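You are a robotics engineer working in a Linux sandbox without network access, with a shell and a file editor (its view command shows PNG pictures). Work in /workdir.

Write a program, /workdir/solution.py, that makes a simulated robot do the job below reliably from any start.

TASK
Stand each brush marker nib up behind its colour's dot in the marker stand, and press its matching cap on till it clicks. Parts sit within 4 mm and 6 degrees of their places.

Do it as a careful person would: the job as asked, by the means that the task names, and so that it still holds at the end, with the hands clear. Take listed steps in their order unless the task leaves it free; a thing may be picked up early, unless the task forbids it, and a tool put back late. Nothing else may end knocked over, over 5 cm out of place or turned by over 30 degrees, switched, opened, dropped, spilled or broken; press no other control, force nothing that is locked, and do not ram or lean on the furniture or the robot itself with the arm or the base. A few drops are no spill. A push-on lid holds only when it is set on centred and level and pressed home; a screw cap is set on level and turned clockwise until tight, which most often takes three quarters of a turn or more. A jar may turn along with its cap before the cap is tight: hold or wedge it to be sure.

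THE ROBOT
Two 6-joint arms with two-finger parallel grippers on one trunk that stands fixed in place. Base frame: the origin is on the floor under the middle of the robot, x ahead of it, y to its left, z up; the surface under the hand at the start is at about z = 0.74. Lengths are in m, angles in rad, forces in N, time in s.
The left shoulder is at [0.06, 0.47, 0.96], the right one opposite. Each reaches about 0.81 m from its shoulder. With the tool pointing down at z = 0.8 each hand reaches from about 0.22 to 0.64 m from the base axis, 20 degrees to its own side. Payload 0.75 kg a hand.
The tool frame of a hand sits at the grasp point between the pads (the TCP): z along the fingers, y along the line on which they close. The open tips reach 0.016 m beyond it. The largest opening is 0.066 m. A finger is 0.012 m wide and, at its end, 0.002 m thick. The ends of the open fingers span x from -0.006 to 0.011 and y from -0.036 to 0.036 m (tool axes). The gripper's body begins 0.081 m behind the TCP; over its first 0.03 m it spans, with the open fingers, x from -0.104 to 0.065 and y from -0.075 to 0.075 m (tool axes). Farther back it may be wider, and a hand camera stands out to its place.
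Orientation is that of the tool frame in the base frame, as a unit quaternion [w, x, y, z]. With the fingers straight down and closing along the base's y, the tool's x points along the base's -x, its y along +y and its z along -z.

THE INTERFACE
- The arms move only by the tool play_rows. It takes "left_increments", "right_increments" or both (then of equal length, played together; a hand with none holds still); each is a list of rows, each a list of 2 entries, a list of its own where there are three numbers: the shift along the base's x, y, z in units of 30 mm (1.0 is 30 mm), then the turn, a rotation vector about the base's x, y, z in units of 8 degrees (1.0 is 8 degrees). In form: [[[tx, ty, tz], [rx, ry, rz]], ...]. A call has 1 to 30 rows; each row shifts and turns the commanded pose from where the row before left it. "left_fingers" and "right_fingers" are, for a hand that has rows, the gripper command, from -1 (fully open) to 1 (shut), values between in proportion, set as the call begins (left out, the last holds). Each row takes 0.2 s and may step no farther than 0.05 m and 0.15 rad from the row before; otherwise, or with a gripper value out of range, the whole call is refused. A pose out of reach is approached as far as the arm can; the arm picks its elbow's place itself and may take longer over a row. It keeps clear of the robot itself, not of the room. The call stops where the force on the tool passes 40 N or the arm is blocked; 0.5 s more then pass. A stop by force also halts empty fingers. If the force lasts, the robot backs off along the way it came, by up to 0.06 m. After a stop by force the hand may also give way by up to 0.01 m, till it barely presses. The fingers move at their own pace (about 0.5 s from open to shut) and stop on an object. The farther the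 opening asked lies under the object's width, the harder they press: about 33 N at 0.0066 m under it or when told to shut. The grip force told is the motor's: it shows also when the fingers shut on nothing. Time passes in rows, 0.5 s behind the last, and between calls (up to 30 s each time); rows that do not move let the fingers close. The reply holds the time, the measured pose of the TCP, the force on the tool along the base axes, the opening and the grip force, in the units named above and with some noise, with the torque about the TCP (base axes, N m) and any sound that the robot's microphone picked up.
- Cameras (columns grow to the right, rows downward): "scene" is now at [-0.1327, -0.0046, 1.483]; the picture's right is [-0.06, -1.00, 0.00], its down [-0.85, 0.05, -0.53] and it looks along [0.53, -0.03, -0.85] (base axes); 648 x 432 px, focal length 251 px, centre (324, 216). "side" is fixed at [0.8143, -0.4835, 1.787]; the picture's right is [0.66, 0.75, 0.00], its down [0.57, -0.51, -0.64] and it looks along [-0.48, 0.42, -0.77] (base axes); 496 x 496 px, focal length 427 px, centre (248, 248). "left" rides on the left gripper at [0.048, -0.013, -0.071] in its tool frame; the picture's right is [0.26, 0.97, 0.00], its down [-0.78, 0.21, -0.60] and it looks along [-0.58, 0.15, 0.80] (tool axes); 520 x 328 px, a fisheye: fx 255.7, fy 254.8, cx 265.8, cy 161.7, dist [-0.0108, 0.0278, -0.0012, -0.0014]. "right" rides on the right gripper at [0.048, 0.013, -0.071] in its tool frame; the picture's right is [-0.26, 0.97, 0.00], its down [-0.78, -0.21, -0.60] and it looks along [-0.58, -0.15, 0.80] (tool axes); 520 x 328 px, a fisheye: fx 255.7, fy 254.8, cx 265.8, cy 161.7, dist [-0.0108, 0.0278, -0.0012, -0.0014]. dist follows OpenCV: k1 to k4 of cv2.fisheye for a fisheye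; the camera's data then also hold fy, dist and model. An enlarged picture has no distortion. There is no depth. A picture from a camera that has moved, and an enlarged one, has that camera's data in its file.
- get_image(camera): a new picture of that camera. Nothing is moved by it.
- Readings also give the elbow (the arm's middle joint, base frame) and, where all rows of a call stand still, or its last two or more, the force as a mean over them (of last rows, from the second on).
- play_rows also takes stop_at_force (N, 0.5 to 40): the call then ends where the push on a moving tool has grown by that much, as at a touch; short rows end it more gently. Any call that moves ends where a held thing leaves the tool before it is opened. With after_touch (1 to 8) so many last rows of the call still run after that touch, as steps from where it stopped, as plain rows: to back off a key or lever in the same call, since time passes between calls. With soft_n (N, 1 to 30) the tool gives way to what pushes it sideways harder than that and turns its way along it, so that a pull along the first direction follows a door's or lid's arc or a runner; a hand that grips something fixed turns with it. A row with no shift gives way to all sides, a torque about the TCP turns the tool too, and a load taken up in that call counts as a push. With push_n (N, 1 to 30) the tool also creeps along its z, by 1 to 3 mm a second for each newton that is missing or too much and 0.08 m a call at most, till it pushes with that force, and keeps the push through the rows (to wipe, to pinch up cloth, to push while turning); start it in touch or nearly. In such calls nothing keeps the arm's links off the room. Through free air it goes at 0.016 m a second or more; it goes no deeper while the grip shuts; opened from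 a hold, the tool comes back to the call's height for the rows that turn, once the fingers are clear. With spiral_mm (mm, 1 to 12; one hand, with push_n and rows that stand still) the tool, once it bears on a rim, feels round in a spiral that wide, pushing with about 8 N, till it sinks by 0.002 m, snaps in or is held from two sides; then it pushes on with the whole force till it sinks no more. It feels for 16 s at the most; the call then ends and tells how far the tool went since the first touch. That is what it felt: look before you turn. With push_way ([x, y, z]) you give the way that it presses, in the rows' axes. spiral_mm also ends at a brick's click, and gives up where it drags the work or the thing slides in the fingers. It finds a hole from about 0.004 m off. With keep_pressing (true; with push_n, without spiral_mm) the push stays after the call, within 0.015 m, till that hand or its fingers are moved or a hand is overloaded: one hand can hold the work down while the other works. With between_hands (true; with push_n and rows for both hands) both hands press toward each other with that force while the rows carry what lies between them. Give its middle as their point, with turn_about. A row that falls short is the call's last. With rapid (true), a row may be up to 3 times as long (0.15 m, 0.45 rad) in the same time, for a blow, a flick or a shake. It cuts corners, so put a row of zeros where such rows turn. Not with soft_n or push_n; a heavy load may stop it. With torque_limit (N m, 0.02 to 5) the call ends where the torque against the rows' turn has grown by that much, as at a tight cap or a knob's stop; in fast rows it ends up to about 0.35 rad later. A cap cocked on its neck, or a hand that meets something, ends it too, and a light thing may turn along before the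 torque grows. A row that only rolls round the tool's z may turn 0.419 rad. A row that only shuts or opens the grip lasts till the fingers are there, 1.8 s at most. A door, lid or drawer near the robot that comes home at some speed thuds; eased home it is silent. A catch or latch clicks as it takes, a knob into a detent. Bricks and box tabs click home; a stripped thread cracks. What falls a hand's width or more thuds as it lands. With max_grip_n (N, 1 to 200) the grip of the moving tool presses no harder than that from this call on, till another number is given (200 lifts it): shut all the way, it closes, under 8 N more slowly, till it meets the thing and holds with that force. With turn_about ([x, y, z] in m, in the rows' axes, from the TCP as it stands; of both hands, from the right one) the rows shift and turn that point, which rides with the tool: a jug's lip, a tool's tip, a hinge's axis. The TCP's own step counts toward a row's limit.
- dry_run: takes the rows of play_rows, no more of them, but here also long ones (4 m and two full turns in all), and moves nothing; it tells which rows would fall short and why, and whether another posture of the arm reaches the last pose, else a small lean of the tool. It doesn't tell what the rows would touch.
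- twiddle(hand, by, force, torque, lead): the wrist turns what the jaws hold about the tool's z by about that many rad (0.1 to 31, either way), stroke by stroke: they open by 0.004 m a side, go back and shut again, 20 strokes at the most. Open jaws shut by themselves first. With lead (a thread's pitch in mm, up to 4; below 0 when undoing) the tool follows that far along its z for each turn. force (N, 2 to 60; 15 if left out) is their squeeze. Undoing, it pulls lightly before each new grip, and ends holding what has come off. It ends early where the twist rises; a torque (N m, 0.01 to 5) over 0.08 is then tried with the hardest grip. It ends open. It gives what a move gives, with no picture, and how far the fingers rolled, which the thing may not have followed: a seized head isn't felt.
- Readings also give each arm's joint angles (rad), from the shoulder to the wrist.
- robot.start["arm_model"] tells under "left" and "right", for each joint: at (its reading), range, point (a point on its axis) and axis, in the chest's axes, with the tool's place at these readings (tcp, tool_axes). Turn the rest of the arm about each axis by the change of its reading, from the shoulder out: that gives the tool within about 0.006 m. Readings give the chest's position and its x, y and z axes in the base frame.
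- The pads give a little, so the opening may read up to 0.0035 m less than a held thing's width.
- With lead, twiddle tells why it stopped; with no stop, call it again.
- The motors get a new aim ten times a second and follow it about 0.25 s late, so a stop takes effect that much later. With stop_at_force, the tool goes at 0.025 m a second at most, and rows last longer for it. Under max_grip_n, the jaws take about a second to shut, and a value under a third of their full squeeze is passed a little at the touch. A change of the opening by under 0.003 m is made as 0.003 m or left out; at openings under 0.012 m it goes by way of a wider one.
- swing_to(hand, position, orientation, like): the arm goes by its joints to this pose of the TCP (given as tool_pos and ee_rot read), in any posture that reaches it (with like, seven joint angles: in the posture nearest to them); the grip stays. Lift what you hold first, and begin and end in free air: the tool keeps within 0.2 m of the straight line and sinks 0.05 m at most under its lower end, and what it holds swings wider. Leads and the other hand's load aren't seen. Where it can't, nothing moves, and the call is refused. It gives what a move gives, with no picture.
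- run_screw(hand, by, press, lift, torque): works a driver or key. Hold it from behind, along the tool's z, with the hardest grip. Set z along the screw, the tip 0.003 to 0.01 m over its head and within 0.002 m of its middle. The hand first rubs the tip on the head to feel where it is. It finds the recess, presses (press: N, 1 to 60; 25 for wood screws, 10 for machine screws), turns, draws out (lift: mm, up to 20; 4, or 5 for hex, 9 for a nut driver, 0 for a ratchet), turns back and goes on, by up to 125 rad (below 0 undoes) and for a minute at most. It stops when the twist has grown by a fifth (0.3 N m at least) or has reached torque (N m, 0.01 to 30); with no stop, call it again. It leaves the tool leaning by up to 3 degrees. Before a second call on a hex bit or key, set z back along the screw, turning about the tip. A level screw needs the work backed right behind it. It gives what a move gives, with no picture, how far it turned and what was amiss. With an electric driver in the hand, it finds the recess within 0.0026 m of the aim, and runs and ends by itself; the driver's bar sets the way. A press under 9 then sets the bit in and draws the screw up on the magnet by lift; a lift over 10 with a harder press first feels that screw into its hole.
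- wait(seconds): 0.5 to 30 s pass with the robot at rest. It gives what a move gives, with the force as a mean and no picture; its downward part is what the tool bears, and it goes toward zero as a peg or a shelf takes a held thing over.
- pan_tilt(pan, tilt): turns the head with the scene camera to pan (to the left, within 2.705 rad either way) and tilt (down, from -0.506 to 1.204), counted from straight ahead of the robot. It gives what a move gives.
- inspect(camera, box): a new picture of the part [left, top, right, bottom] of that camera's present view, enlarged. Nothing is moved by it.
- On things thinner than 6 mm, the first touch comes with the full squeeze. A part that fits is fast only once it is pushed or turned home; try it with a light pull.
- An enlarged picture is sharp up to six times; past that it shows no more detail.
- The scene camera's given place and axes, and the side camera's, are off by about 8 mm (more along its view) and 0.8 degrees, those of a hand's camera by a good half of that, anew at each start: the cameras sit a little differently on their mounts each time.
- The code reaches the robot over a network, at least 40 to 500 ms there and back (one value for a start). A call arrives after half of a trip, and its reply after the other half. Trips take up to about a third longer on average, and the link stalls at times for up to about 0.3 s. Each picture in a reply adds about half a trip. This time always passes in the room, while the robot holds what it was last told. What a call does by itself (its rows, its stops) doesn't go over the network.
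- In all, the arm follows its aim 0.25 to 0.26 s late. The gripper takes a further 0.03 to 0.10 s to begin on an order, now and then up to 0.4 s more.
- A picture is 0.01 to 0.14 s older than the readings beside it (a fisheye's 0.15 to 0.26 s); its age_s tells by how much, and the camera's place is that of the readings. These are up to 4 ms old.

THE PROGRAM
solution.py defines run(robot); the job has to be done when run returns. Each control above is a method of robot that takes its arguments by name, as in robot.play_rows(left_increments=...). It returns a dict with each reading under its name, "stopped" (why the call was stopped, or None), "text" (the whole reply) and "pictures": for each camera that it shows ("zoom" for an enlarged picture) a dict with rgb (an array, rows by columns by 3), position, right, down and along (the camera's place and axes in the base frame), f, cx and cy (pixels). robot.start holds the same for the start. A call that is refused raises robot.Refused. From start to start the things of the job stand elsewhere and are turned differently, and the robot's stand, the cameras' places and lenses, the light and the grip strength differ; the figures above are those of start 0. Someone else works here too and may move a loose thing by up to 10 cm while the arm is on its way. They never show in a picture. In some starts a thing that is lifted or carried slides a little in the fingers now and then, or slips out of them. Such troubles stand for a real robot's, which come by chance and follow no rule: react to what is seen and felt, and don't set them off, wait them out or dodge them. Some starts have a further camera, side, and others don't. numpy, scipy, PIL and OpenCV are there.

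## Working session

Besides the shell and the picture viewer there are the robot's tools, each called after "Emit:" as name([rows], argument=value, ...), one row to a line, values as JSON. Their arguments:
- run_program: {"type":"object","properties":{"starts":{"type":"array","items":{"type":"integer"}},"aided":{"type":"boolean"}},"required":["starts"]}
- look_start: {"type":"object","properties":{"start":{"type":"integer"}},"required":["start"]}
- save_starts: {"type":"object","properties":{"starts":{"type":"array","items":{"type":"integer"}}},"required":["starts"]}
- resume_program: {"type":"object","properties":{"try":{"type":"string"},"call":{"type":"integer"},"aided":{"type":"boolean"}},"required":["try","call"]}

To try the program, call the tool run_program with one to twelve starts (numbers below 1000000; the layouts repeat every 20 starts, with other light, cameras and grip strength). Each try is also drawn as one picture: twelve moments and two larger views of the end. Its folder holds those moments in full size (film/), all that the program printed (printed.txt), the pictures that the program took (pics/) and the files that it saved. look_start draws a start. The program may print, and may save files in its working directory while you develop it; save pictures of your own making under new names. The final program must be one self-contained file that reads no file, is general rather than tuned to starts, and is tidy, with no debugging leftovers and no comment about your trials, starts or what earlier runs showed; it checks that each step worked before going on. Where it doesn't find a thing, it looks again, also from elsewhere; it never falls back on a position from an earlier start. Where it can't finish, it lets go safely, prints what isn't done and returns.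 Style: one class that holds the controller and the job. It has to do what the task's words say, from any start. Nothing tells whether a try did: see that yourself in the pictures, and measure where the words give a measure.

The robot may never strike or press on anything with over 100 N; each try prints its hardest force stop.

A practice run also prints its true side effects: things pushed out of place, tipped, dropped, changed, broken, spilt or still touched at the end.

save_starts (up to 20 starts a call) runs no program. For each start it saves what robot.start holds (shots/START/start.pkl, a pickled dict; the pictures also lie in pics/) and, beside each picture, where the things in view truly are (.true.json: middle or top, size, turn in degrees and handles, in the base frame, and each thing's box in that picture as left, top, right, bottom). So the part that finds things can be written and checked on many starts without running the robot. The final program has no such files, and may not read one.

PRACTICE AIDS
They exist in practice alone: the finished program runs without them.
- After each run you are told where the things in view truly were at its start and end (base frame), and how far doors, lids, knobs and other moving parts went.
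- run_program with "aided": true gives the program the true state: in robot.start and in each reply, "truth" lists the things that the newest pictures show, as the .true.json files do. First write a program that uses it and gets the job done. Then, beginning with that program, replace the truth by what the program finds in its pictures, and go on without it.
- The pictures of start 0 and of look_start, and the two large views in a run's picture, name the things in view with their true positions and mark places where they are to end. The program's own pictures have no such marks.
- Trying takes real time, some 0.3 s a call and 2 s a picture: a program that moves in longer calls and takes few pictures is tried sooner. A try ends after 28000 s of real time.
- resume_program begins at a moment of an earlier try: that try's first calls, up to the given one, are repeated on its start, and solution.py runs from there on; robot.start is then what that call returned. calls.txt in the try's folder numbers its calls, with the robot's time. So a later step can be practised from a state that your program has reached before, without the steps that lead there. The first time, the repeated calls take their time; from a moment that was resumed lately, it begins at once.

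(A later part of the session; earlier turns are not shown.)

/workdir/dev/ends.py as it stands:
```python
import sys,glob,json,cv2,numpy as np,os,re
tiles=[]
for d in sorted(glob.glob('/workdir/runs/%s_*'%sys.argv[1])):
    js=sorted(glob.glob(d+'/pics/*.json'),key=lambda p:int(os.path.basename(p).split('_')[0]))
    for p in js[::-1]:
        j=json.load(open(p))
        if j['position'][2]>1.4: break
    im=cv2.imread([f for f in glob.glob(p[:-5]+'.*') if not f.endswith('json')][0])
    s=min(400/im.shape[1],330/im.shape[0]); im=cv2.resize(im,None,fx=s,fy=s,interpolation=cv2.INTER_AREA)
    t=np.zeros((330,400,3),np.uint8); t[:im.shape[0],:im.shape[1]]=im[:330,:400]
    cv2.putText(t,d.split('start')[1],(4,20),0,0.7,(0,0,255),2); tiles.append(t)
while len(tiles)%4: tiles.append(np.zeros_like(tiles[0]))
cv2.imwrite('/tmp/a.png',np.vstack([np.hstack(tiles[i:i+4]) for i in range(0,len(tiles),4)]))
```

Emit:
run_program(starts=[324,325,326,327,328,329,330,331,332,333,334,335])

```text
start 324: the program ran to its end; ended at 1279 s after 809 calls; force stops 0; side effects: none; picture: runs/028_start324/film.png
truly, at the start (base frame, m): marker stand middle [0.462, 0.001, 0.77], turned -89.0 degrees; yellow brush marker middle [0.538, 0.274, 0.754], turned 111.0 degrees; orange brush marker middle [0.496, -0.277, 0.754], turned 69.0 degrees; red brush marker middle [0.43, 0.272, 0.754], turned 112.0 degrees; pink brush marker middle [0.384, -0.279, 0.754], turned 71.0 degrees; purple brush marker middle [0.556, -0.268, 0.754], turned 66.0 degrees; blue brush marker middle [0.38, 0.279, 0.754], turned 117.0 degrees; teal brush marker middle [0.444, -0.27, 0.754], turned 66.0 degrees; green brush marker middle [0.488, 0.281, 0.754], turned 115.0 degrees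; yellow marker cap middle [0.322, -0.223, 0.756], turned 21.0 degrees; orange marker cap middle [0.303, 0.2, 0.756], turned 119.0 degrees; red marker cap middle [0.317, -0.357, 0.756], turned 148.0 degrees; pink marker cap middle [0.311, 0.292, 0.765], turned 91.0 degrees; purple marker cap middle [0.292, 0.362, 0.756], turned -89.0 degrees; blue marker cap middle [0.323, -0.295, 0.765], turned 91.0 degrees; teal marker cap middle [0.312, 0.24, 0.765], turned 91.0 degrees
truly, at the end (base frame, m): marker stand middle [0.462, 0.001, 0.77], turned -89.0 degrees; yellow brush marker middle [0.472, 0.128, 0.826], turned -90.0 degrees; orange brush marker middle [0.473, 0.092, 0.826], turned -107.0 degrees; red brush marker middle [0.474, 0.056, 0.826], turned 10.0 degrees; pink brush marker middle [0.475, 0.02, 0.826], turned -99.0 degrees; purple brush marker middle [0.475, -0.017, 0.826], turned -94.0 degrees; blue brush marker middle [0.476, -0.052, 0.826], turned -7.0 degrees; teal brush marker middle [0.477, -0.089, 0.826], turned -91.0 degrees; green brush marker middle [0.477, -0.124, 0.826], turned 93.0 degrees; yellow marker cap middle [0.472, 0.128, 0.883], turned 69.0 degrees; orange marker cap middle [0.473, 0.092, 0.883], turned -152.0 degrees; red marker cap middle [0.474, 0.056, 0.883], turned -163.0 degrees; pink marker cap middle [0.475, 0.02, 0.883], turned -91.0 degrees; purple marker cap middle [0.475, -0.017, 0.883], turned 163.0 degrees; blue marker cap middle [0.476, -0.052, 0.883], turned 19.0 degrees; teal marker cap middle [0.477, -0.089, 0.883], turned -141.0 degrees
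All markers stand behind their dots, caps clicked on.

start 325: the program ran to its end; ended at 1057 s after 821 calls; force stops 0; side effects: none; picture: runs/028_start325/film.png
truly, at the start (base frame, m): marker stand middle [0.54, 0.004, 0.77], turned -3.0 degrees; yellow brush marker middle [0.634, 0.324, 0.754], turned 99.0 degrees; orange brush marker middle [0.587, -0.226, 0.754], turned 79.0 degrees; red brush marker middle [0.525, 0.323, 0.754], turned 99.0 degrees; pink brush marker middle [0.475, -0.228, 0.754], turned 81.0 degrees; purple brush marker middle [0.647, -0.218, 0.754], turned 74.0 degrees; blue brush marker middle [0.475, 0.331, 0.754], turned 104.0 degrees; teal brush marker middle [0.535, -0.219, 0.754], turned 75.0 degrees; green brush marker middle [0.583, 0.332, 0.754], turned 102.0 degrees; yellow marker cap middle [0.413, -0.191, 0.765], turned 91.0 degrees; orange marker cap middle [0.408, 0.241, 0.765], turned 91.0 degrees; red marker cap middle [0.414, -0.295, 0.765], turned 91.0 degrees; pink marker cap middle [0.417, 0.334, 0.756], turned 74.0 degrees; purple marker cap middle [0.406, 0.397, 0.765], turned 91.0 degrees; blue marker cap middle [0.413, -0.243, 0.765], turned 91.0 degrees; teal marker cap middle [0.407, 0.293, 0.765], turned 91.0 degrees
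truly, at the end (base frame, m): marker stand middle [0.54, 0.004, 0.77], turned -3.0 degrees; yellow brush marker middle [0.415, 0.023, 0.826], turned -99.0 degrees; orange brush marker middle [0.45, 0.021, 0.826], turned -85.0 degrees; red brush marker middle [0.487, 0.019, 0.826], turned -14.0 degrees; pink brush marker middle [0.522, 0.017, 0.826], turned -108.0 degrees; purple brush marker middle [0.559, 0.015, 0.826], turned -41.0 degrees; blue brush marker middle [0.595, 0.013, 0.826], turned -83.0 degrees; teal brush marker middle [0.631, 0.011, 0.826], turned -129.0 degrees; green brush marker middle [0.667, 0.009, 0.826], turned -19.0 degrees; yellow marker cap middle [0.415, 0.023, 0.883], turned -10.0 degrees; orange marker cap middle [0.45, 0.021, 0.883], turned 57.0 degrees; red marker cap middle [0.487, 0.019, 0.883], turned -6.0 degrees; pink marker cap middle [0.522, 0.017, 0.883], turned 131.0 degrees; purple marker cap middle [0.559, 0.015, 0.883], turned -65.0 degrees; blue marker cap middle [0.595, 0.013, 0.883], turned 176.0 degrees; teal marker cap middle [0.631, 0.011, 0.883], turned -27.0 degrees
All markers stand behind their dots, caps clicked on.

start 326: the program ran to its end; ended at 1189 s after 895 calls; force stops 0; side effects: none; picture: runs/028_start326/film.png
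truly, at the start (base frame, m): marker stand middle [0.495, 0.033, 0.77], turned 38.0 degrees; yellow brush marker middle [0.597, 0.336, 0.754], turned 97.0 degrees; orange brush marker middle [0.536, -0.214, 0.754], turned 78.0 degrees; red brush marker middle [0.488, 0.337, 0.754], turned 98.0 degrees; pink brush marker middle [0.424, -0.212, 0.754], turned 80.0 degrees; purple brush marker middle [0.596, -0.207, 0.754], turned 74.0 degrees; blue brush marker middle [0.439, 0.346, 0.754], turned 103.0 degrees; teal brush marker middle [0.484, -0.205, 0.754], turned 75.0 degrees; green brush marker middle [0.546, 0.344, 0.754], turned 101.0 degrees; yellow marker cap middle [0.363, -0.174, 0.765], turned 89.0 degrees; orange marker cap middle [0.354, 0.269, 0.756], turned -30.0 degrees; red marker cap middle [0.348, -0.296, 0.756], turned 83.0 degrees; pink marker cap middle [0.37, 0.362, 0.765], turned 89.0 degrees; purple marker cap middle [0.371, 0.414, 0.765], turned 89.0 degrees; blue marker cap middle [0.362, -0.226, 0.765], turned 89.0 degrees; teal marker cap middle [0.37, 0.31, 0.765], turned 89.0 degrees
truly, at the end (base frame, m): marker stand middle [0.495, 0.033, 0.77], turned 38.0 degrees; yellow brush marker middle [0.388, -0.034, 0.826], turned -93.0 degrees; orange brush marker middle [0.416, -0.013, 0.826], turned -62.0 degrees; red brush marker middle [0.445, 0.01, 0.826], turned -88.0 degrees; pink brush marker middle [0.473, 0.032, 0.826], turned -73.0 degrees; purple brush marker middle [0.502, 0.053, 0.826], turned 99.0 degrees; blue brush marker middle [0.53, 0.076, 0.826], turned -82.0 degrees; teal brush marker middle [0.559, 0.097, 0.826], turned 108.0 degrees; green brush marker middle [0.588, 0.119, 0.826], turned -65.0 degrees;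 yellow marker cap middle [0.388, -0.034, 0.883], turned -163.0 degrees; orange marker cap middle [0.416, -0.013, 0.883], turned 133.0 degrees; red marker cap middle [0.445, 0.01, 0.883], turned -82.0 degrees; pink marker cap middle [0.473, 0.032, 0.883], turned 156.0 degrees; purple marker cap middle [0.502, 0.053, 0.883], turned 115.0 degrees; blue marker cap middle [0.53, 0.076, 0.883], turned 99.0 degrees; teal marker cap middle [0.559, 0.097, 0.883], turned 142.0 degrees
teal marker: no free way for the right arm
All markers stand behind their dots, caps clicked on.

start 327: the program ran to its end; ended at 1099 s after 819 calls; force stops 0; side effects: none; picture: runs/028_start327/film.png
truly, at the start (base frame, m): marker stand middle [0.516, -0.046, 0.77], turned -88.0 degrees; yellow brush marker middle [0.589, 0.228, 0.754], turned 112.0 degrees; orange brush marker middle [0.553, -0.324, 0.754], turned 69.0 degrees; red brush marker middle [0.48, 0.224, 0.754], turned 113.0 degrees; pink brush marker middle [0.441, -0.327, 0.754], turned 71.0 degrees; purple brush marker middle [0.612, -0.314, 0.754], turned 66.0 degrees; blue brush marker middle [0.43, 0.231, 0.754], turned 117.0 degrees; teal brush marker middle [0.501, -0.317, 0.754], turned 67.0 degrees; green brush marker middle [0.538, 0.234, 0.754], turned 116.0 degrees; yellow marker cap middle [0.378, -0.292, 0.765], turned 92.0 degrees; orange marker cap middle [0.382, 0.151, 0.756], turned 112.0 degrees; red marker cap middle [0.381, -0.396, 0.765], turned 92.0 degrees; pink marker cap middle [0.362, 0.244, 0.765], turned 92.0 degrees; purple marker cap middle [0.36, 0.296, 0.765], turned 92.0 degrees; blue marker cap middle [0.38, -0.344, 0.765], turned 92.0 degrees; teal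 marker cap middle [0.363, 0.192, 0.765], turned 92.0 degrees
truly, at the end (base frame, m): marker stand middle [0.516, -0.046, 0.77], turned -88.0 degrees; yellow brush marker middle [0.524, 0.081, 0.826], turned -86.0 degrees; orange brush marker middle [0.525, 0.045, 0.826], turned -114.0 degrees; red brush marker middle [0.526, 0.009, 0.826], turned -1.0 degrees; pink brush marker middle [0.527, -0.028, 0.826], turned -107.0 degrees; purple brush marker middle [0.528, -0.064, 0.826], turned -164.0 degrees; blue brush marker middle [0.53, -0.099, 0.826], turned 78.0 degrees; teal brush marker middle [0.531, -0.135, 0.826], turned -103.0 degrees; green brush marker middle [0.532, -0.171, 0.826], turned 79.0 degrees; yellow marker cap middle [0.524, 0.081, 0.883], turned -51.0 degrees; orange marker cap middle [0.525, 0.045, 0.883], turned -164.0 degrees; red marker cap middle [0.526, 0.009, 0.883], turned 83.0 degrees; pink marker cap middle [0.527, -0.028, 0.883], turned -109.0 degrees; purple marker cap middle [0.528, -0.064, 0.883], turned 26.0 degrees; blue marker cap middle [0.53, -0.099, 0.883], turned 50.0 degrees; teal marker cap middle [0.531, -0.135, 0.883], turned 112.0 degrees
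All markers stand behind their dots, caps clicked on.

start 328: the program ran to its end; ended at 1229 s after 947 calls; force stops 0; side effects: none; picture: runs/028_start328/film.png
truly, at the start (base frame, m): marker stand middle [0.42, -0.106, 0.77], turned -4.0 degrees; yellow brush marker middle [0.5, 0.221, 0.754], turned 110.0 degrees; orange brush marker middle [0.447, -0.329, 0.754], turned 63.0 degrees; red brush marker middle [0.391, 0.221, 0.754], turned 111.0 degrees; pink brush marker middle [0.335, -0.329, 0.754], turned 65.0 degrees; purple brush marker middle [0.506, -0.321, 0.754], turned 60.0 degrees; blue brush marker middle [0.341, 0.229, 0.754], turned 114.0 degrees; teal brush marker middle [0.395, -0.321, 0.754], turned 61.0 degrees; green brush marker middle [0.449, 0.229, 0.754], turned 113.0 degrees; yellow marker cap middle [0.273, -0.292, 0.765], turned 90.0 degrees; orange marker cap middle [0.273, 0.14, 0.765], turned 90.0 degrees; red marker cap middle [0.292, -0.404, 0.756], turned -174.0 degrees; pink marker cap middle [0.291, 0.241, 0.756], turned -25.0 degrees; purple marker cap middle [0.28, 0.278, 0.756], turned -141.0 degrees; blue marker cap middle [0.273, -0.344, 0.765], turned 90.0 degrees; teal marker cap middle [0.292, 0.196, 0.756], turned -173.0 degrees
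truly, at the end (base frame, m): marker stand middle [0.42, -0.106, 0.77], turned -4.0 degrees; yellow brush marker middle [0.295, -0.086, 0.826], turned -105.0 degrees; orange brush marker middle [0.331, -0.088, 0.826], turned -46.0 degrees; red brush marker middle [0.367, -0.09, 0.826], turned -98.0 degrees; pink brush marker middle [0.403, -0.093, 0.826], turned -70.0 degrees; purple brush marker middle [0.439, -0.095, 0.826], turned -86.0 degrees; blue brush marker middle [0.475, -0.098, 0.826], turned -84.0 degrees; teal brush marker middle [0.511, -0.1, 0.826], turned -86.0 degrees; green brush marker middle [0.547, -0.103, 0.826], turned 82.0 degrees; yellow marker cap middle [0.295, -0.086, 0.883], turned 173.0 degrees; orange marker cap middle [0.331, -0.088, 0.883], turned 179.0 degrees; red marker cap middle [0.367, -0.09, 0.883], turned -113.0 degrees; pink marker cap middle [0.403, -0.093, 0.883], turned 113.0 degrees; purple marker cap middle [0.439, -0.095, 0.883], turned 111.0 degrees; blue marker cap middle [0.475, -0.098, 0.883], turned -121.0 degrees; teal marker cap middle [0.511, -0.1, 0.883], turned 116.0 degrees
purple cap: it does not go in
All markers stand behind their dots, caps clicked on.

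start 329: the program ran to its end; ended at 1062 s after 805 calls; force stops 0; side effects: none; picture: runs/028_start329/film.png
truly, at the start (base frame, m): marker stand middle [0.464, -0.068, 0.77], turned 9.0 degrees; yellow brush marker middle [0.551, 0.181, 0.754], turned 109.0 degrees; orange brush marker middle [0.491, -0.368, 0.754], turned 69.0 degrees; red brush marker middle [0.442, 0.183, 0.754], turned 110.0 degrees; pink brush marker middle [0.379, -0.367, 0.754], turned 71.0 degrees; purple brush marker middle [0.551, -0.361, 0.754], turned 66.0 degrees; blue brush marker middle [0.393, 0.191, 0.754], turned 114.0 degrees; teal brush marker middle [0.439, -0.36, 0.754], turned 67.0 degrees; green brush marker middle [0.501, 0.19, 0.754], turned 113.0 degrees; yellow marker cap middle [0.318, -0.329, 0.765], turned 89.0 degrees; orange marker cap middle [0.31, 0.101, 0.756], turned -14.0 degrees; red marker cap middle [0.309, -0.448, 0.756], turned 28.0 degrees; pink marker cap middle [0.325, 0.207, 0.765], turned 89.0 degrees; purple marker cap middle [0.319, 0.243, 0.756], turned 146.0 degrees; blue marker cap middle [0.324, -0.365, 0.756], turned 49.0 degrees; teal marker cap middle [0.314, 0.174, 0.756], turned 70.0 degrees
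truly, at the end (base frame, m): marker stand middle [0.464, -0.068, 0.77], turned 9.0 degrees; yellow brush marker middle [0.338, -0.076, 0.826], turned -112.0 degrees; orange brush marker middle [0.374, -0.071, 0.826], turned -71.0 degrees; red brush marker middle [0.409, -0.064, 0.826], turned -89.0 degrees; pink brush marker middle [0.445, -0.059, 0.826], turned -74.0 degrees; purple brush marker middle [0.48, -0.053, 0.826], turned -73.0 degrees; blue brush marker middle [0.515, -0.048, 0.826], turned -80.0 degrees; teal brush marker middle [0.552, -0.042, 0.826], turned -89.0 degrees; green brush marker middle [0.586, -0.036, 0.826], turned -71.0 degrees; yellow marker cap middle [0.338, -0.076, 0.883], turned -26.0 degrees; orange marker cap middle [0.374, -0.071, 0.883], turned 80.0 degrees; red marker cap middle [0.409, -0.064, 0.883], turned -96.0 degrees; pink marker cap middle [0.445, -0.059, 0.883], turned -82.0 degrees; purple marker cap middle [0.48, -0.053, 0.883], turned 111.0 degrees; blue marker cap middle [0.515, -0.048, 0.883], turned -60.0 degrees; teal marker cap middle [0.552, -0.042, 0.883], turned 119.0 degrees
All markers stand behind their dots, caps clicked on.

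start 330: the program ran to its end; ended at 1413 s after 895 calls; force stops 0; side effects: none; picture: runs/028_start330/film.png
truly, at the start (base frame, m): marker stand middle [0.516, 0.066, 0.77], turned -91.0 degrees; yellow brush marker middle [0.601, 0.336, 0.754], turned 110.0 degrees; orange brush marker middle [0.541, -0.214, 0.754], turned 67.0 degrees; red brush marker middle [0.492, 0.337, 0.754], turned 110.0 degrees; pink brush marker middle [0.429, -0.212, 0.754], turned 69.0 degrees; purple brush marker middle [0.601, -0.206, 0.754], turned 64.0 degrees; blue brush marker middle [0.443, 0.346, 0.754], turned 115.0 degrees; teal brush marker middle [0.489, -0.205, 0.754], turned 65.0 degrees; green brush marker middle [0.551, 0.344, 0.754], turned 113.0 degrees; yellow marker cap middle [0.349, -0.172, 0.756], turned 174.0 degrees; orange marker cap middle [0.361, 0.28, 0.756], turned -54.0 degrees; red marker cap middle [0.366, -0.278, 0.765], turned 89.0 degrees; pink marker cap middle [0.375, 0.362, 0.765], turned 89.0 degrees; purple marker cap middle [0.376, 0.414, 0.765], turned 89.0 degrees; blue marker cap middle [0.363, -0.245, 0.756], turned 122.0 degrees; teal marker cap middle [0.362, 0.326, 0.756], turned -123.0 degrees
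truly, at the end (base frame, m): marker stand middle [0.516, 0.066, 0.77], turned -91.0 degrees; yellow brush marker middle [0.53, 0.192, 0.826], turned -80.0 degrees; orange brush marker middle [0.53, 0.156, 0.826], turned -165.0 degrees; red brush marker middle [0.528, 0.119, 0.826], turned 20.0 degrees; pink brush marker middle [0.528, 0.084, 0.826], turned -115.0 degrees; purple brush marker middle [0.527, 0.048, 0.826], turned -145.0 degrees; blue brush marker middle [0.528, 0.012, 0.826], turned -33.0 degrees; teal brush marker middle [0.527, -0.025, 0.826], turned -113.0 degrees; green brush marker middle [0.527, -0.06, 0.826], turned -16.0 degrees; yellow marker cap middle [0.53, 0.192, 0.883], turned -74.0 degrees; orange marker cap middle [0.53, 0.156, 0.883], turned 164.0 degrees; red marker cap middle [0.528, 0.119, 0.883], turned -126.0 degrees; pink marker cap middle [0.528, 0.084, 0.883], turned -84.0 degrees; purple marker cap middle [0.527, 0.048, 0.883], turned 153.0 degrees; blue marker cap middle [0.528, 0.012, 0.883], turned -70.0 degrees; teal marker cap middle [0.527, -0.025, 0.883], turned 163.0 degrees
All markers stand behind their dots, caps clicked on.

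start 331: the program ran to its end; ended at 1500 s after 965 calls; force stops 0; side effects: none; picture: runs/028_start331/film.png
truly, at the start (base frame, m): marker stand middle [0.564, -0.059, 0.77], turned -91.0 degrees; yellow brush marker middle [0.65, 0.211, 0.754], turned 110.0 degrees; orange brush marker middle [0.589, -0.338, 0.754], turned 67.0 degrees; red brush marker middle [0.541, 0.212, 0.754], turned 111.0 degrees; pink brush marker middle [0.477, -0.337, 0.754], turned 69.0 degrees; purple brush marker middle [0.649, -0.331, 0.754], turned 63.0 degrees; blue brush marker middle [0.492, 0.221, 0.754], turned 115.0 degrees; teal brush marker middle [0.537, -0.33, 0.754], turned 64.0 degrees; green brush marker middle [0.599, 0.219, 0.754], turned 113.0 degrees; yellow marker cap middle [0.416, -0.299, 0.765], turned 89.0 degrees; orange marker cap middle [0.441, 0.121, 0.756], turned -144.0 degrees; red marker cap middle [0.414, -0.403, 0.765], turned 89.0 degrees; pink marker cap middle [0.435, 0.246, 0.756], turned 6.0 degrees; purple marker cap middle [0.424, 0.289, 0.765], turned 89.0 degrees; blue marker cap middle [0.415, -0.351, 0.765], turned 89.0 degrees; teal marker cap middle [0.423, 0.185, 0.765], turned 89.0 degrees
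truly, at the end (base frame, m): marker stand middle [0.564, -0.059, 0.77], turned -91.0 degrees; yellow brush marker middle [0.579, 0.066, 0.826], turned 59.0 degrees; orange brush marker middle [0.577, 0.03, 0.826], turned -118.0 degrees; red brush marker middle [0.577, -0.005, 0.826], turned -11.0 degrees; pink brush marker middle [0.576, -0.042, 0.826], turned -114.0 degrees; purple brush marker middle [0.577, -0.077, 0.826], turned -160.0 degrees; blue brush marker middle [0.576, -0.113, 0.826], turned 72.0 degrees; teal brush marker middle [0.575, -0.149, 0.826], turned -109.0 degrees; green brush marker middle [0.575, -0.185, 0.826], turned 75.0 degrees; yellow marker cap middle [0.579, 0.066, 0.883], turned -130.0 degrees; orange marker cap middle [0.577, 0.03, 0.883], turned 162.0 degrees; red marker cap middle [0.577, -0.005, 0.883], turned 5.0 degrees; pink marker cap middle [0.576, -0.042, 0.883], turned 147.0 degrees; purple marker cap middle [0.577, -0.077, 0.883], turned -134.0 degrees; blue marker cap middle [0.576, -0.113, 0.883], turned -117.0 degrees; teal marker cap middle [0.575, -0.149, 0.883], turned 18.0 degrees
All markers stand behind their dots, caps clicked on.

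start 332: the program ran to its end; ended at 1001 s after 768 calls; force stops 0; side effects: none; picture: runs/028_start332/film.png
truly, at the start (base frame, m): marker stand middle [0.417, -0.055, 0.77], turned 7.0 degrees; yellow brush marker middle [0.495, 0.182, 0.754], turned 114.0 degrees; orange brush marker middle [0.447, -0.369, 0.754], turned 68.0 degrees; red brush marker middle [0.386, 0.181, 0.754], turned 115.0 degrees; pink brush marker middle [0.334, -0.37, 0.754], turned 70.0 degrees; purple brush marker middle [0.506, -0.36, 0.754], turned 65.0 degrees; blue brush marker middle [0.337, 0.188, 0.754], turned 119.0 degrees; teal brush marker middle [0.395, -0.361, 0.754], turned 66.0 degrees; green brush marker middle [0.445, 0.189, 0.754], turned 118.0 degrees; yellow marker cap middle [0.273, -0.333, 0.765], turned 90.0 degrees; orange marker cap middle [0.269, 0.099, 0.765], turned 90.0 degrees; red marker cap middle [0.273, -0.437, 0.765], turned 90.0 degrees; pink marker cap middle [0.288, 0.185, 0.756], turned -21.0 degrees; purple marker cap middle [0.268, 0.255, 0.765], turned 90.0 degrees; blue marker cap middle [0.273, -0.385, 0.765], turned 90.0 degrees; teal marker cap middle [0.269, 0.151, 0.765], turned 90.0 degrees
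truly, at the end (base frame, m): marker stand middle [0.417, -0.055, 0.77], turned 7.0 degrees; yellow brush marker middle [0.291, -0.06, 0.826], turned -118.0 degrees; orange brush marker middle [0.327, -0.055, 0.826], turned -60.0 degrees; red brush marker middle [0.362, -0.051, 0.826], turned -99.0 degrees; pink brush marker middle [0.399, -0.046, 0.826], turned -74.0 degrees; purple brush marker middle [0.434, -0.041, 0.826], turned -75.0 degrees; blue brush marker middle [0.47, -0.037, 0.826], turned -108.0 degrees; teal brush marker middle [0.505, -0.032, 0.826], turned -83.0 degrees; green brush marker middle [0.542, -0.027, 0.826], turned -78.0 degrees; yellow marker cap middle [0.291, -0.06, 0.883], turned -169.0 degrees; orange marker cap middle [0.327, -0.055, 0.883], turned -148.0 degrees; red marker cap middle [0.362, -0.051, 0.883], turned -58.0 degrees; pink marker cap middle [0.399, -0.046, 0.883], turned 44.0 degrees; purple marker cap middle [0.434, -0.041, 0.883], turned 158.0 degrees; blue marker cap middle [0.47, -0.037, 0.883], turned -104.0 degrees; teal marker cap middle [0.505, -0.032, 0.883], turned 145.0 degrees
All markers stand behind their dots, caps clicked on.

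start 333: the program ran to its end; ended at 1216 s after 831 calls; force stops 0; side effects: none; picture: runs/028_start333/film.png
truly, at the start (base frame, m): marker stand middle [0.466, -0.024, 0.77], turned -60.0 degrees; yellow brush marker middle [0.55, 0.227, 0.754], turned 109.0 degrees; orange brush marker middle [0.501, -0.323, 0.754], turned 72.0 degrees; red brush marker middle [0.441, 0.226, 0.754], turned 110.0 degrees; pink brush marker middle [0.388, -0.324, 0.754], turned 73.0 degrees; purple brush marker middle [0.56, -0.315, 0.754], turned 68.0 degrees; blue brush marker middle [0.392, 0.234, 0.754], turned 114.0 degrees; teal brush marker middle [0.449, -0.316, 0.754], turned 69.0 degrees; green brush marker middle [0.5, 0.235, 0.754], turned 113.0 degrees; yellow marker cap middle [0.321, -0.27, 0.756], turned 45.0 degrees; orange marker cap middle [0.328, 0.169, 0.756], turned 102.0 degrees; red marker cap middle [0.327, -0.391, 0.765], turned 90.0 degrees; pink marker cap middle [0.323, 0.249, 0.765], turned 90.0 degrees; purple marker cap middle [0.323, 0.301, 0.765], turned 90.0 degrees; blue marker cap middle [0.327, -0.339, 0.765], turned 90.0 degrees; teal marker cap middle [0.314, 0.203, 0.756], turned 95.0 degrees
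truly, at the end (base frame, m): marker stand middle [0.466, -0.024, 0.77], turned -60.0 degrees; yellow brush marker middle [0.414, 0.092, 0.826], turned -106.0 degrees; orange brush marker middle [0.432, 0.061, 0.826], turned -95.0 degrees; red brush marker middle [0.449, 0.03, 0.826], turned 19.0 degrees; pink brush marker middle [0.467, -0.001, 0.826], turned -91.0 degrees; purple brush marker middle [0.485, -0.033, 0.826], turned -95.0 degrees; blue brush marker middle [0.504, -0.064, 0.826], turned 89.0 degrees; teal brush marker middle [0.522, -0.096, 0.826], turned -99.0 degrees; green brush marker middle [0.54, -0.127, 0.826], turned 79.0 degrees; yellow marker cap middle [0.414, 0.092, 0.883], turned -166.0 degrees; orange marker cap middle [0.432, 0.061, 0.883], turned -172.0 degrees; red marker cap middle [0.449, 0.03, 0.883], turned 40.0 degrees; pink marker cap middle [0.467, -0.001, 0.883], turned -36.0 degrees; purple marker cap middle [0.485, -0.033, 0.883], turned -14.0 degrees; blue marker cap middle [0.504, -0.064, 0.883], turned -54.0 degrees; teal marker cap middle [0.522, -0.096, 0.883], turned -156.0 degrees
All markers stand behind their dots, caps clicked on.

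start 334: the program ran to its end; ended at 1068 s after 809 calls; force stops 0; side effects: none; picture: runs/028_start334/film.png
truly, at the start (base frame, m): marker stand middle [0.451, -0.036, 0.77], turned -180.0 degrees; yellow brush marker middle [0.537, 0.184, 0.754], turned 109.0 degrees; orange brush marker middle [0.489, -0.366, 0.754], turned 74.0 degrees; red brush marker middle [0.428, 0.183, 0.754], turned 110.0 degrees; pink brush marker middle [0.376, -0.367, 0.754], turned 76.0 degrees; purple brush marker middle [0.548, -0.358, 0.754], turned 71.0 degrees; blue brush marker middle [0.379, 0.191, 0.754], turned 115.0 degrees; teal brush marker middle [0.437, -0.359, 0.754], turned 72.0 degrees; green brush marker middle [0.486, 0.192, 0.754], turned 113.0 degrees; yellow marker cap middle [0.315, -0.331, 0.765], turned 90.0 degrees; orange marker cap middle [0.311, 0.101, 0.765], turned 90.0 degrees; red marker cap middle [0.315, -0.435, 0.765], turned 90.0 degrees; pink marker cap middle [0.31, 0.205, 0.765], turned 90.0 degrees; purple marker cap middle [0.31, 0.257, 0.765], turned 90.0 degrees; blue marker cap middle [0.322, -0.366, 0.756], turned 44.0 degrees; teal marker cap middle [0.311, 0.153, 0.765], turned 90.0 degrees
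truly, at the end (base frame, m): marker stand middle [0.451, -0.036, 0.77], turned -180.0 degrees; yellow brush marker middle [0.577, -0.047, 0.826], turned -61.0 degrees; orange brush marker middle [0.542, -0.046, 0.826], turned -165.0 degrees; red brush marker middle [0.505, -0.047, 0.826], turned -29.0 degrees; pink brush marker middle [0.469, -0.048, 0.826], turned -174.0 degrees; purple brush marker middle [0.434, -0.048, 0.826], turned 173.0 degrees; blue brush marker middle [0.398, -0.048, 0.826], turned -19.0 degrees; teal brush marker middle [0.361, -0.048, 0.826], turned -178.0 degrees; green brush marker middle [0.326, -0.048, 0.826], turned -36.0 degrees; yellow marker cap middle [0.577, -0.047, 0.883], turned -16.0 degrees; orange marker cap middle [0.542, -0.046, 0.883], turned 47.0 degrees; red marker cap middle [0.505, -0.047, 0.883], turned -104.0 degrees; pink marker cap middle [0.469, -0.048, 0.883], turned -108.0 degrees; purple marker cap middle [0.434, -0.048, 0.883], turned -140.0 degrees; blue marker cap middle [0.398, -0.048, 0.883], turned -74.0 degrees; teal marker cap middle [0.361, -0.048, 0.883], turned -134.0 degrees
All markers stand behind their dots, caps clicked on.

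start 335: the program ran to its end; ended at 1706 s after 936 calls; force stops 0; side effects: none; picture: runs/028_start335/film.png
truly, at the start (base frame, m): marker stand middle [0.566, 0.031, 0.77], turned -91.0 degrees; yellow brush marker middle [0.654, 0.3, 0.754], turned 109.0 degrees; orange brush marker middle [0.588, -0.249, 0.754], turned 66.0 degrees; red brush marker middle [0.545, 0.302, 0.754], turned 110.0 degrees; pink brush marker middle [0.475, -0.246, 0.754], turned 68.0 degrees; purple brush marker middle [0.647, -0.243, 0.754], turned 63.0 degrees; blue brush marker middle [0.496, 0.312, 0.754], turned 114.0 degrees; teal brush marker middle [0.536, -0.24, 0.754], turned 64.0 degrees; green brush marker middle [0.604, 0.309, 0.754], turned 113.0 degrees; yellow marker cap middle [0.418, -0.218, 0.756], turned 121.0 degrees; orange marker cap middle [0.425, 0.224, 0.765], turned 89.0 degrees; red marker cap middle [0.412, -0.312, 0.765], turned 89.0 degrees; pink marker cap middle [0.441, 0.331, 0.756], turned -113.0 degrees; purple marker cap middle [0.429, 0.38, 0.765], turned 89.0 degrees; blue marker cap middle [0.413, -0.26, 0.765], turned 89.0 degrees; teal marker cap middle [0.443, 0.266, 0.756], turned -173.0 degrees
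truly, at the end (base frame, m): marker stand middle [0.566, 0.031, 0.77], turned -91.0 degrees; yellow brush marker middle [0.581, 0.156, 0.826], turned -15.0 degrees; orange brush marker middle [0.58, 0.12, 0.826], turned -171.0 degrees; red brush marker middle [0.579, 0.084, 0.826], turned -2.0 degrees; pink brush marker middle [0.578, 0.047, 0.826], turned -124.0 degrees; purple brush marker middle [0.577, 0.012, 0.826], turned -52.0 degrees; blue brush marker middle [0.577, -0.023, 0.826], turned -10.0 degrees; teal brush marker middle [0.576, -0.06, 0.826], turned -122.0 degrees; green brush marker middle [0.575, -0.096, 0.826], turned 66.0 degrees; yellow marker cap middle [0.581, 0.156, 0.883], turned -135.0 degrees; orange marker cap middle [0.58, 0.12, 0.883], turned 29.0 degrees; red marker cap middle [0.579, 0.084, 0.883], turned 115.0 degrees; pink marker cap middle [0.578, 0.047, 0.883], turned 169.0 degrees; purple marker cap middle [0.577, 0.012, 0.883], turned 29.0 degrees; blue marker cap middle [0.577, -0.023, 0.883], turned -161.0 degrees; teal marker cap middle [0.576, -0.06, 0.883], turned 144.0 degrees
All markers stand behind their dots, caps clicked on.
```

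```bash
cd /workdir && md5sum solution.py && wc -l solution.py && python3 dev/ends.py 028 && ls; ls tries 2>/dev/null | tail -20
```

```text
29d64897d549705831ed7431472618a8  solution.py
1624 solution.py
__pycache__
dev
pics
runs
shots
solution.py
start0
```

View /tmp/a.png

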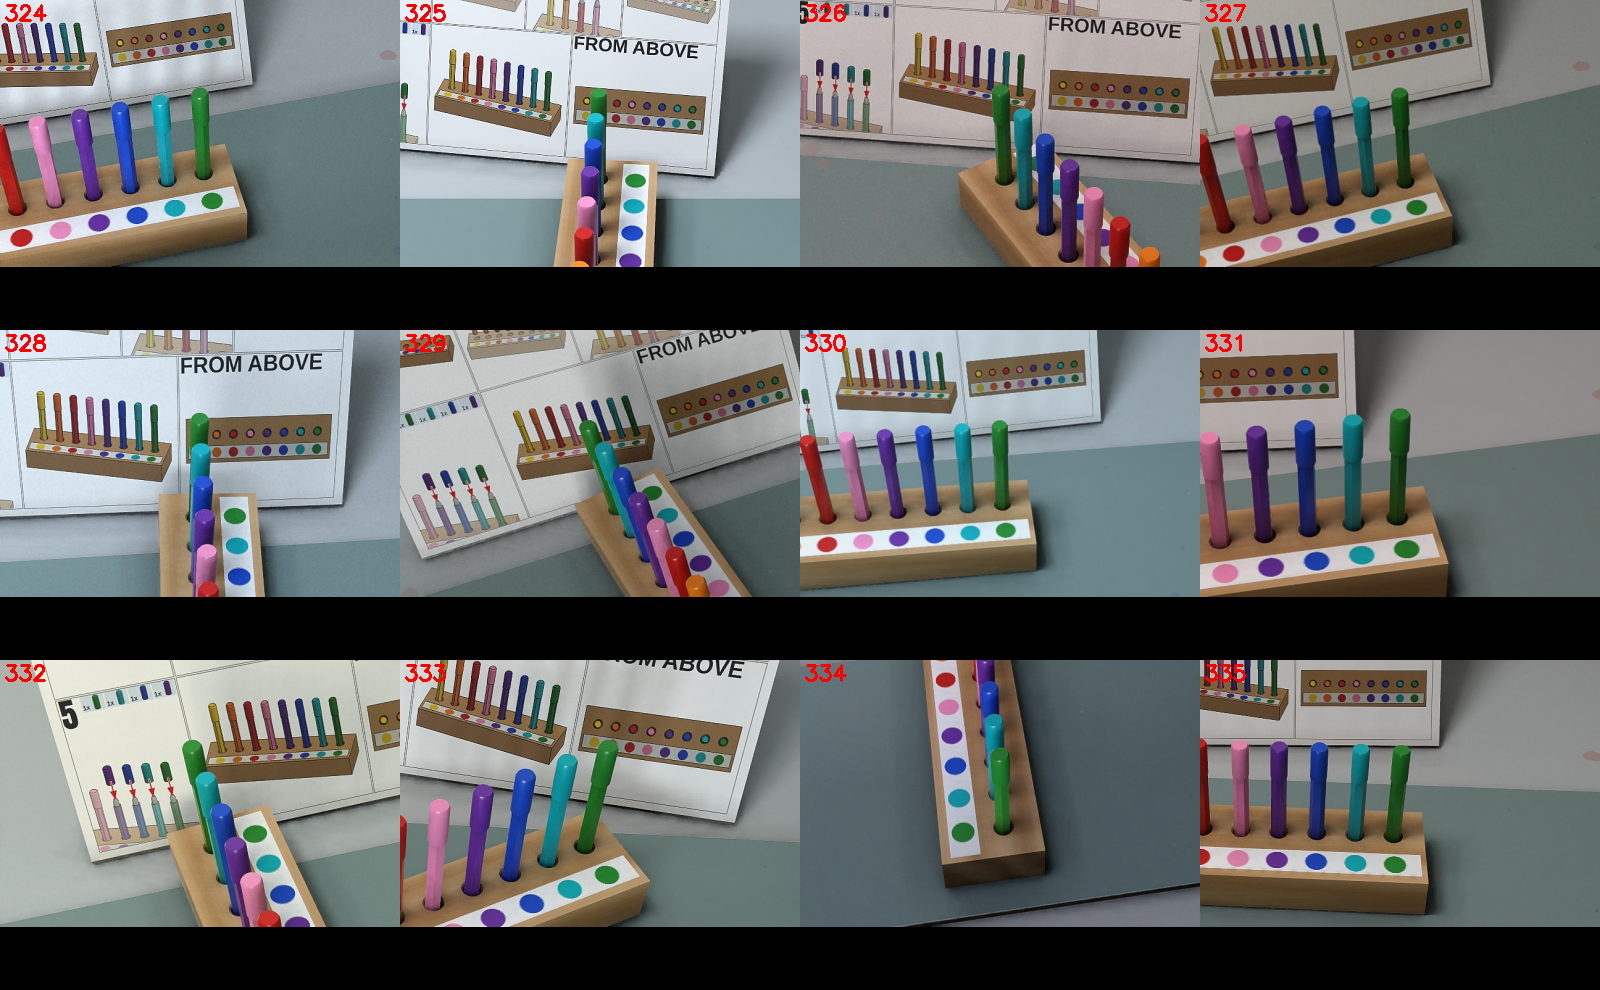

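```bash
cd /workdir && ls runs | tail -14; cat runs/028_start328/printed.txt; echo ----; cat runs/028_start326/printed.txt; ls runs/028_start328/pics | wc -l; cat dev/seq2.py; cat dev/seq.py
```

```text
027_start222
027_start223
028_start324
028_start325
028_start326
028_start327
028_start328
028_start329
028_start330
028_start331
028_start332
028_start333
028_start334
028_start335
purple cap: it does not go in
All markers stand behind their dots, caps clicked on.
----
teal marker: no free way for the right arm
All markers stand behind their dots, caps clicked on.
872
import sys; sys.path.insert(0,'/workdir/dev')
from lib import *
ims=[]
for a in sys.argv[2:]:
    if '_' in a: run=a; continue
    im=np.array(Image.open(f'/workdir/runs/{run}/pics/%03d_zoom.png'%int(a)).convert('RGB')); h,w=im.shape[:2]; s=min(h,w); im=cv2.resize(im[(h-s)//2:(h+s)//2,(w-s)//2:(w+s)//2],(270,270),interpolation=cv2.INTER_AREA)
    cv2.putText(im,run[-3:]+':'+a,(2,16),0,.55,(255,0,0),2); ims.append(im)
tile(ims,int(sys.argv[1]))
import sys; sys.path.insert(0,'/workdir/dev')
from lib import *
run,a,b=sys.argv[1],int(sys.argv[2]),int(sys.argv[3])
ims=[]
for n in range(a,b+1):
    f=glob.glob(f'/workdir/runs/{run}/pics/%03d_zoom.png'%n)
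    if f:
        im=np.array(Image.open(f[0]).convert('RGB')); k=min(320/im.shape[1],240/im.shape[0]); im=cv2.resize(im,None,fx=k,fy=k,interpolation=cv2.INTER_AREA)
        cv2.putText(im,str(n),(2,16),0,.55,(255,0,0),2); ims.append(im)
tile(ims,4)
```

```bash
cd /workdir && ls runs/028_start328 && wc -l runs/028_start328/calls.txt && head -30 runs/028_start328/calls.txt | cut -c1-200; ls runs/028_start328/pics | tail -5; grep -n "does not go in" solution.py
```

```text
calls.txt
film
film.png
pics
printed.txt
solution.py
947 runs/028_start328/calls.txt
1 3.8 s play_rows
2 8.8 s play_rows
3 8.9 s inspect
4 9.1 s inspect
5 9.3 s inspect
6 9.5 s inspect
7 11.9 s inspect
8 17.7 s play_rows
9 17.8 s inspect
10 20.5 s play_rows
11 20.6 s inspect
12 25.5 s play_rows
13 25.8 s inspect
14 28.7 s play_rows
15 28.8 s inspect
16 31.3 s play_rows
17 31.4 s inspect
18 35.9 s play_rows
19 36.0 s inspect
20 39.3 s play_rows
21 39.4 s inspect
22 46.3 s play_rows
23 48.2 s play_rows
24 48.3 s inspect
25 52.0 s play_rows
26 52.1 s inspect
27 54.6 s play_rows
28 54.7 s inspect
29 57.8 s play_rows
30 57.9 s inspect
996_zoom.png
997_zoom.json
997_zoom.png
999_zoom.json
999_zoom.png
1486:        raise RuntimeError('it does not go in')
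```

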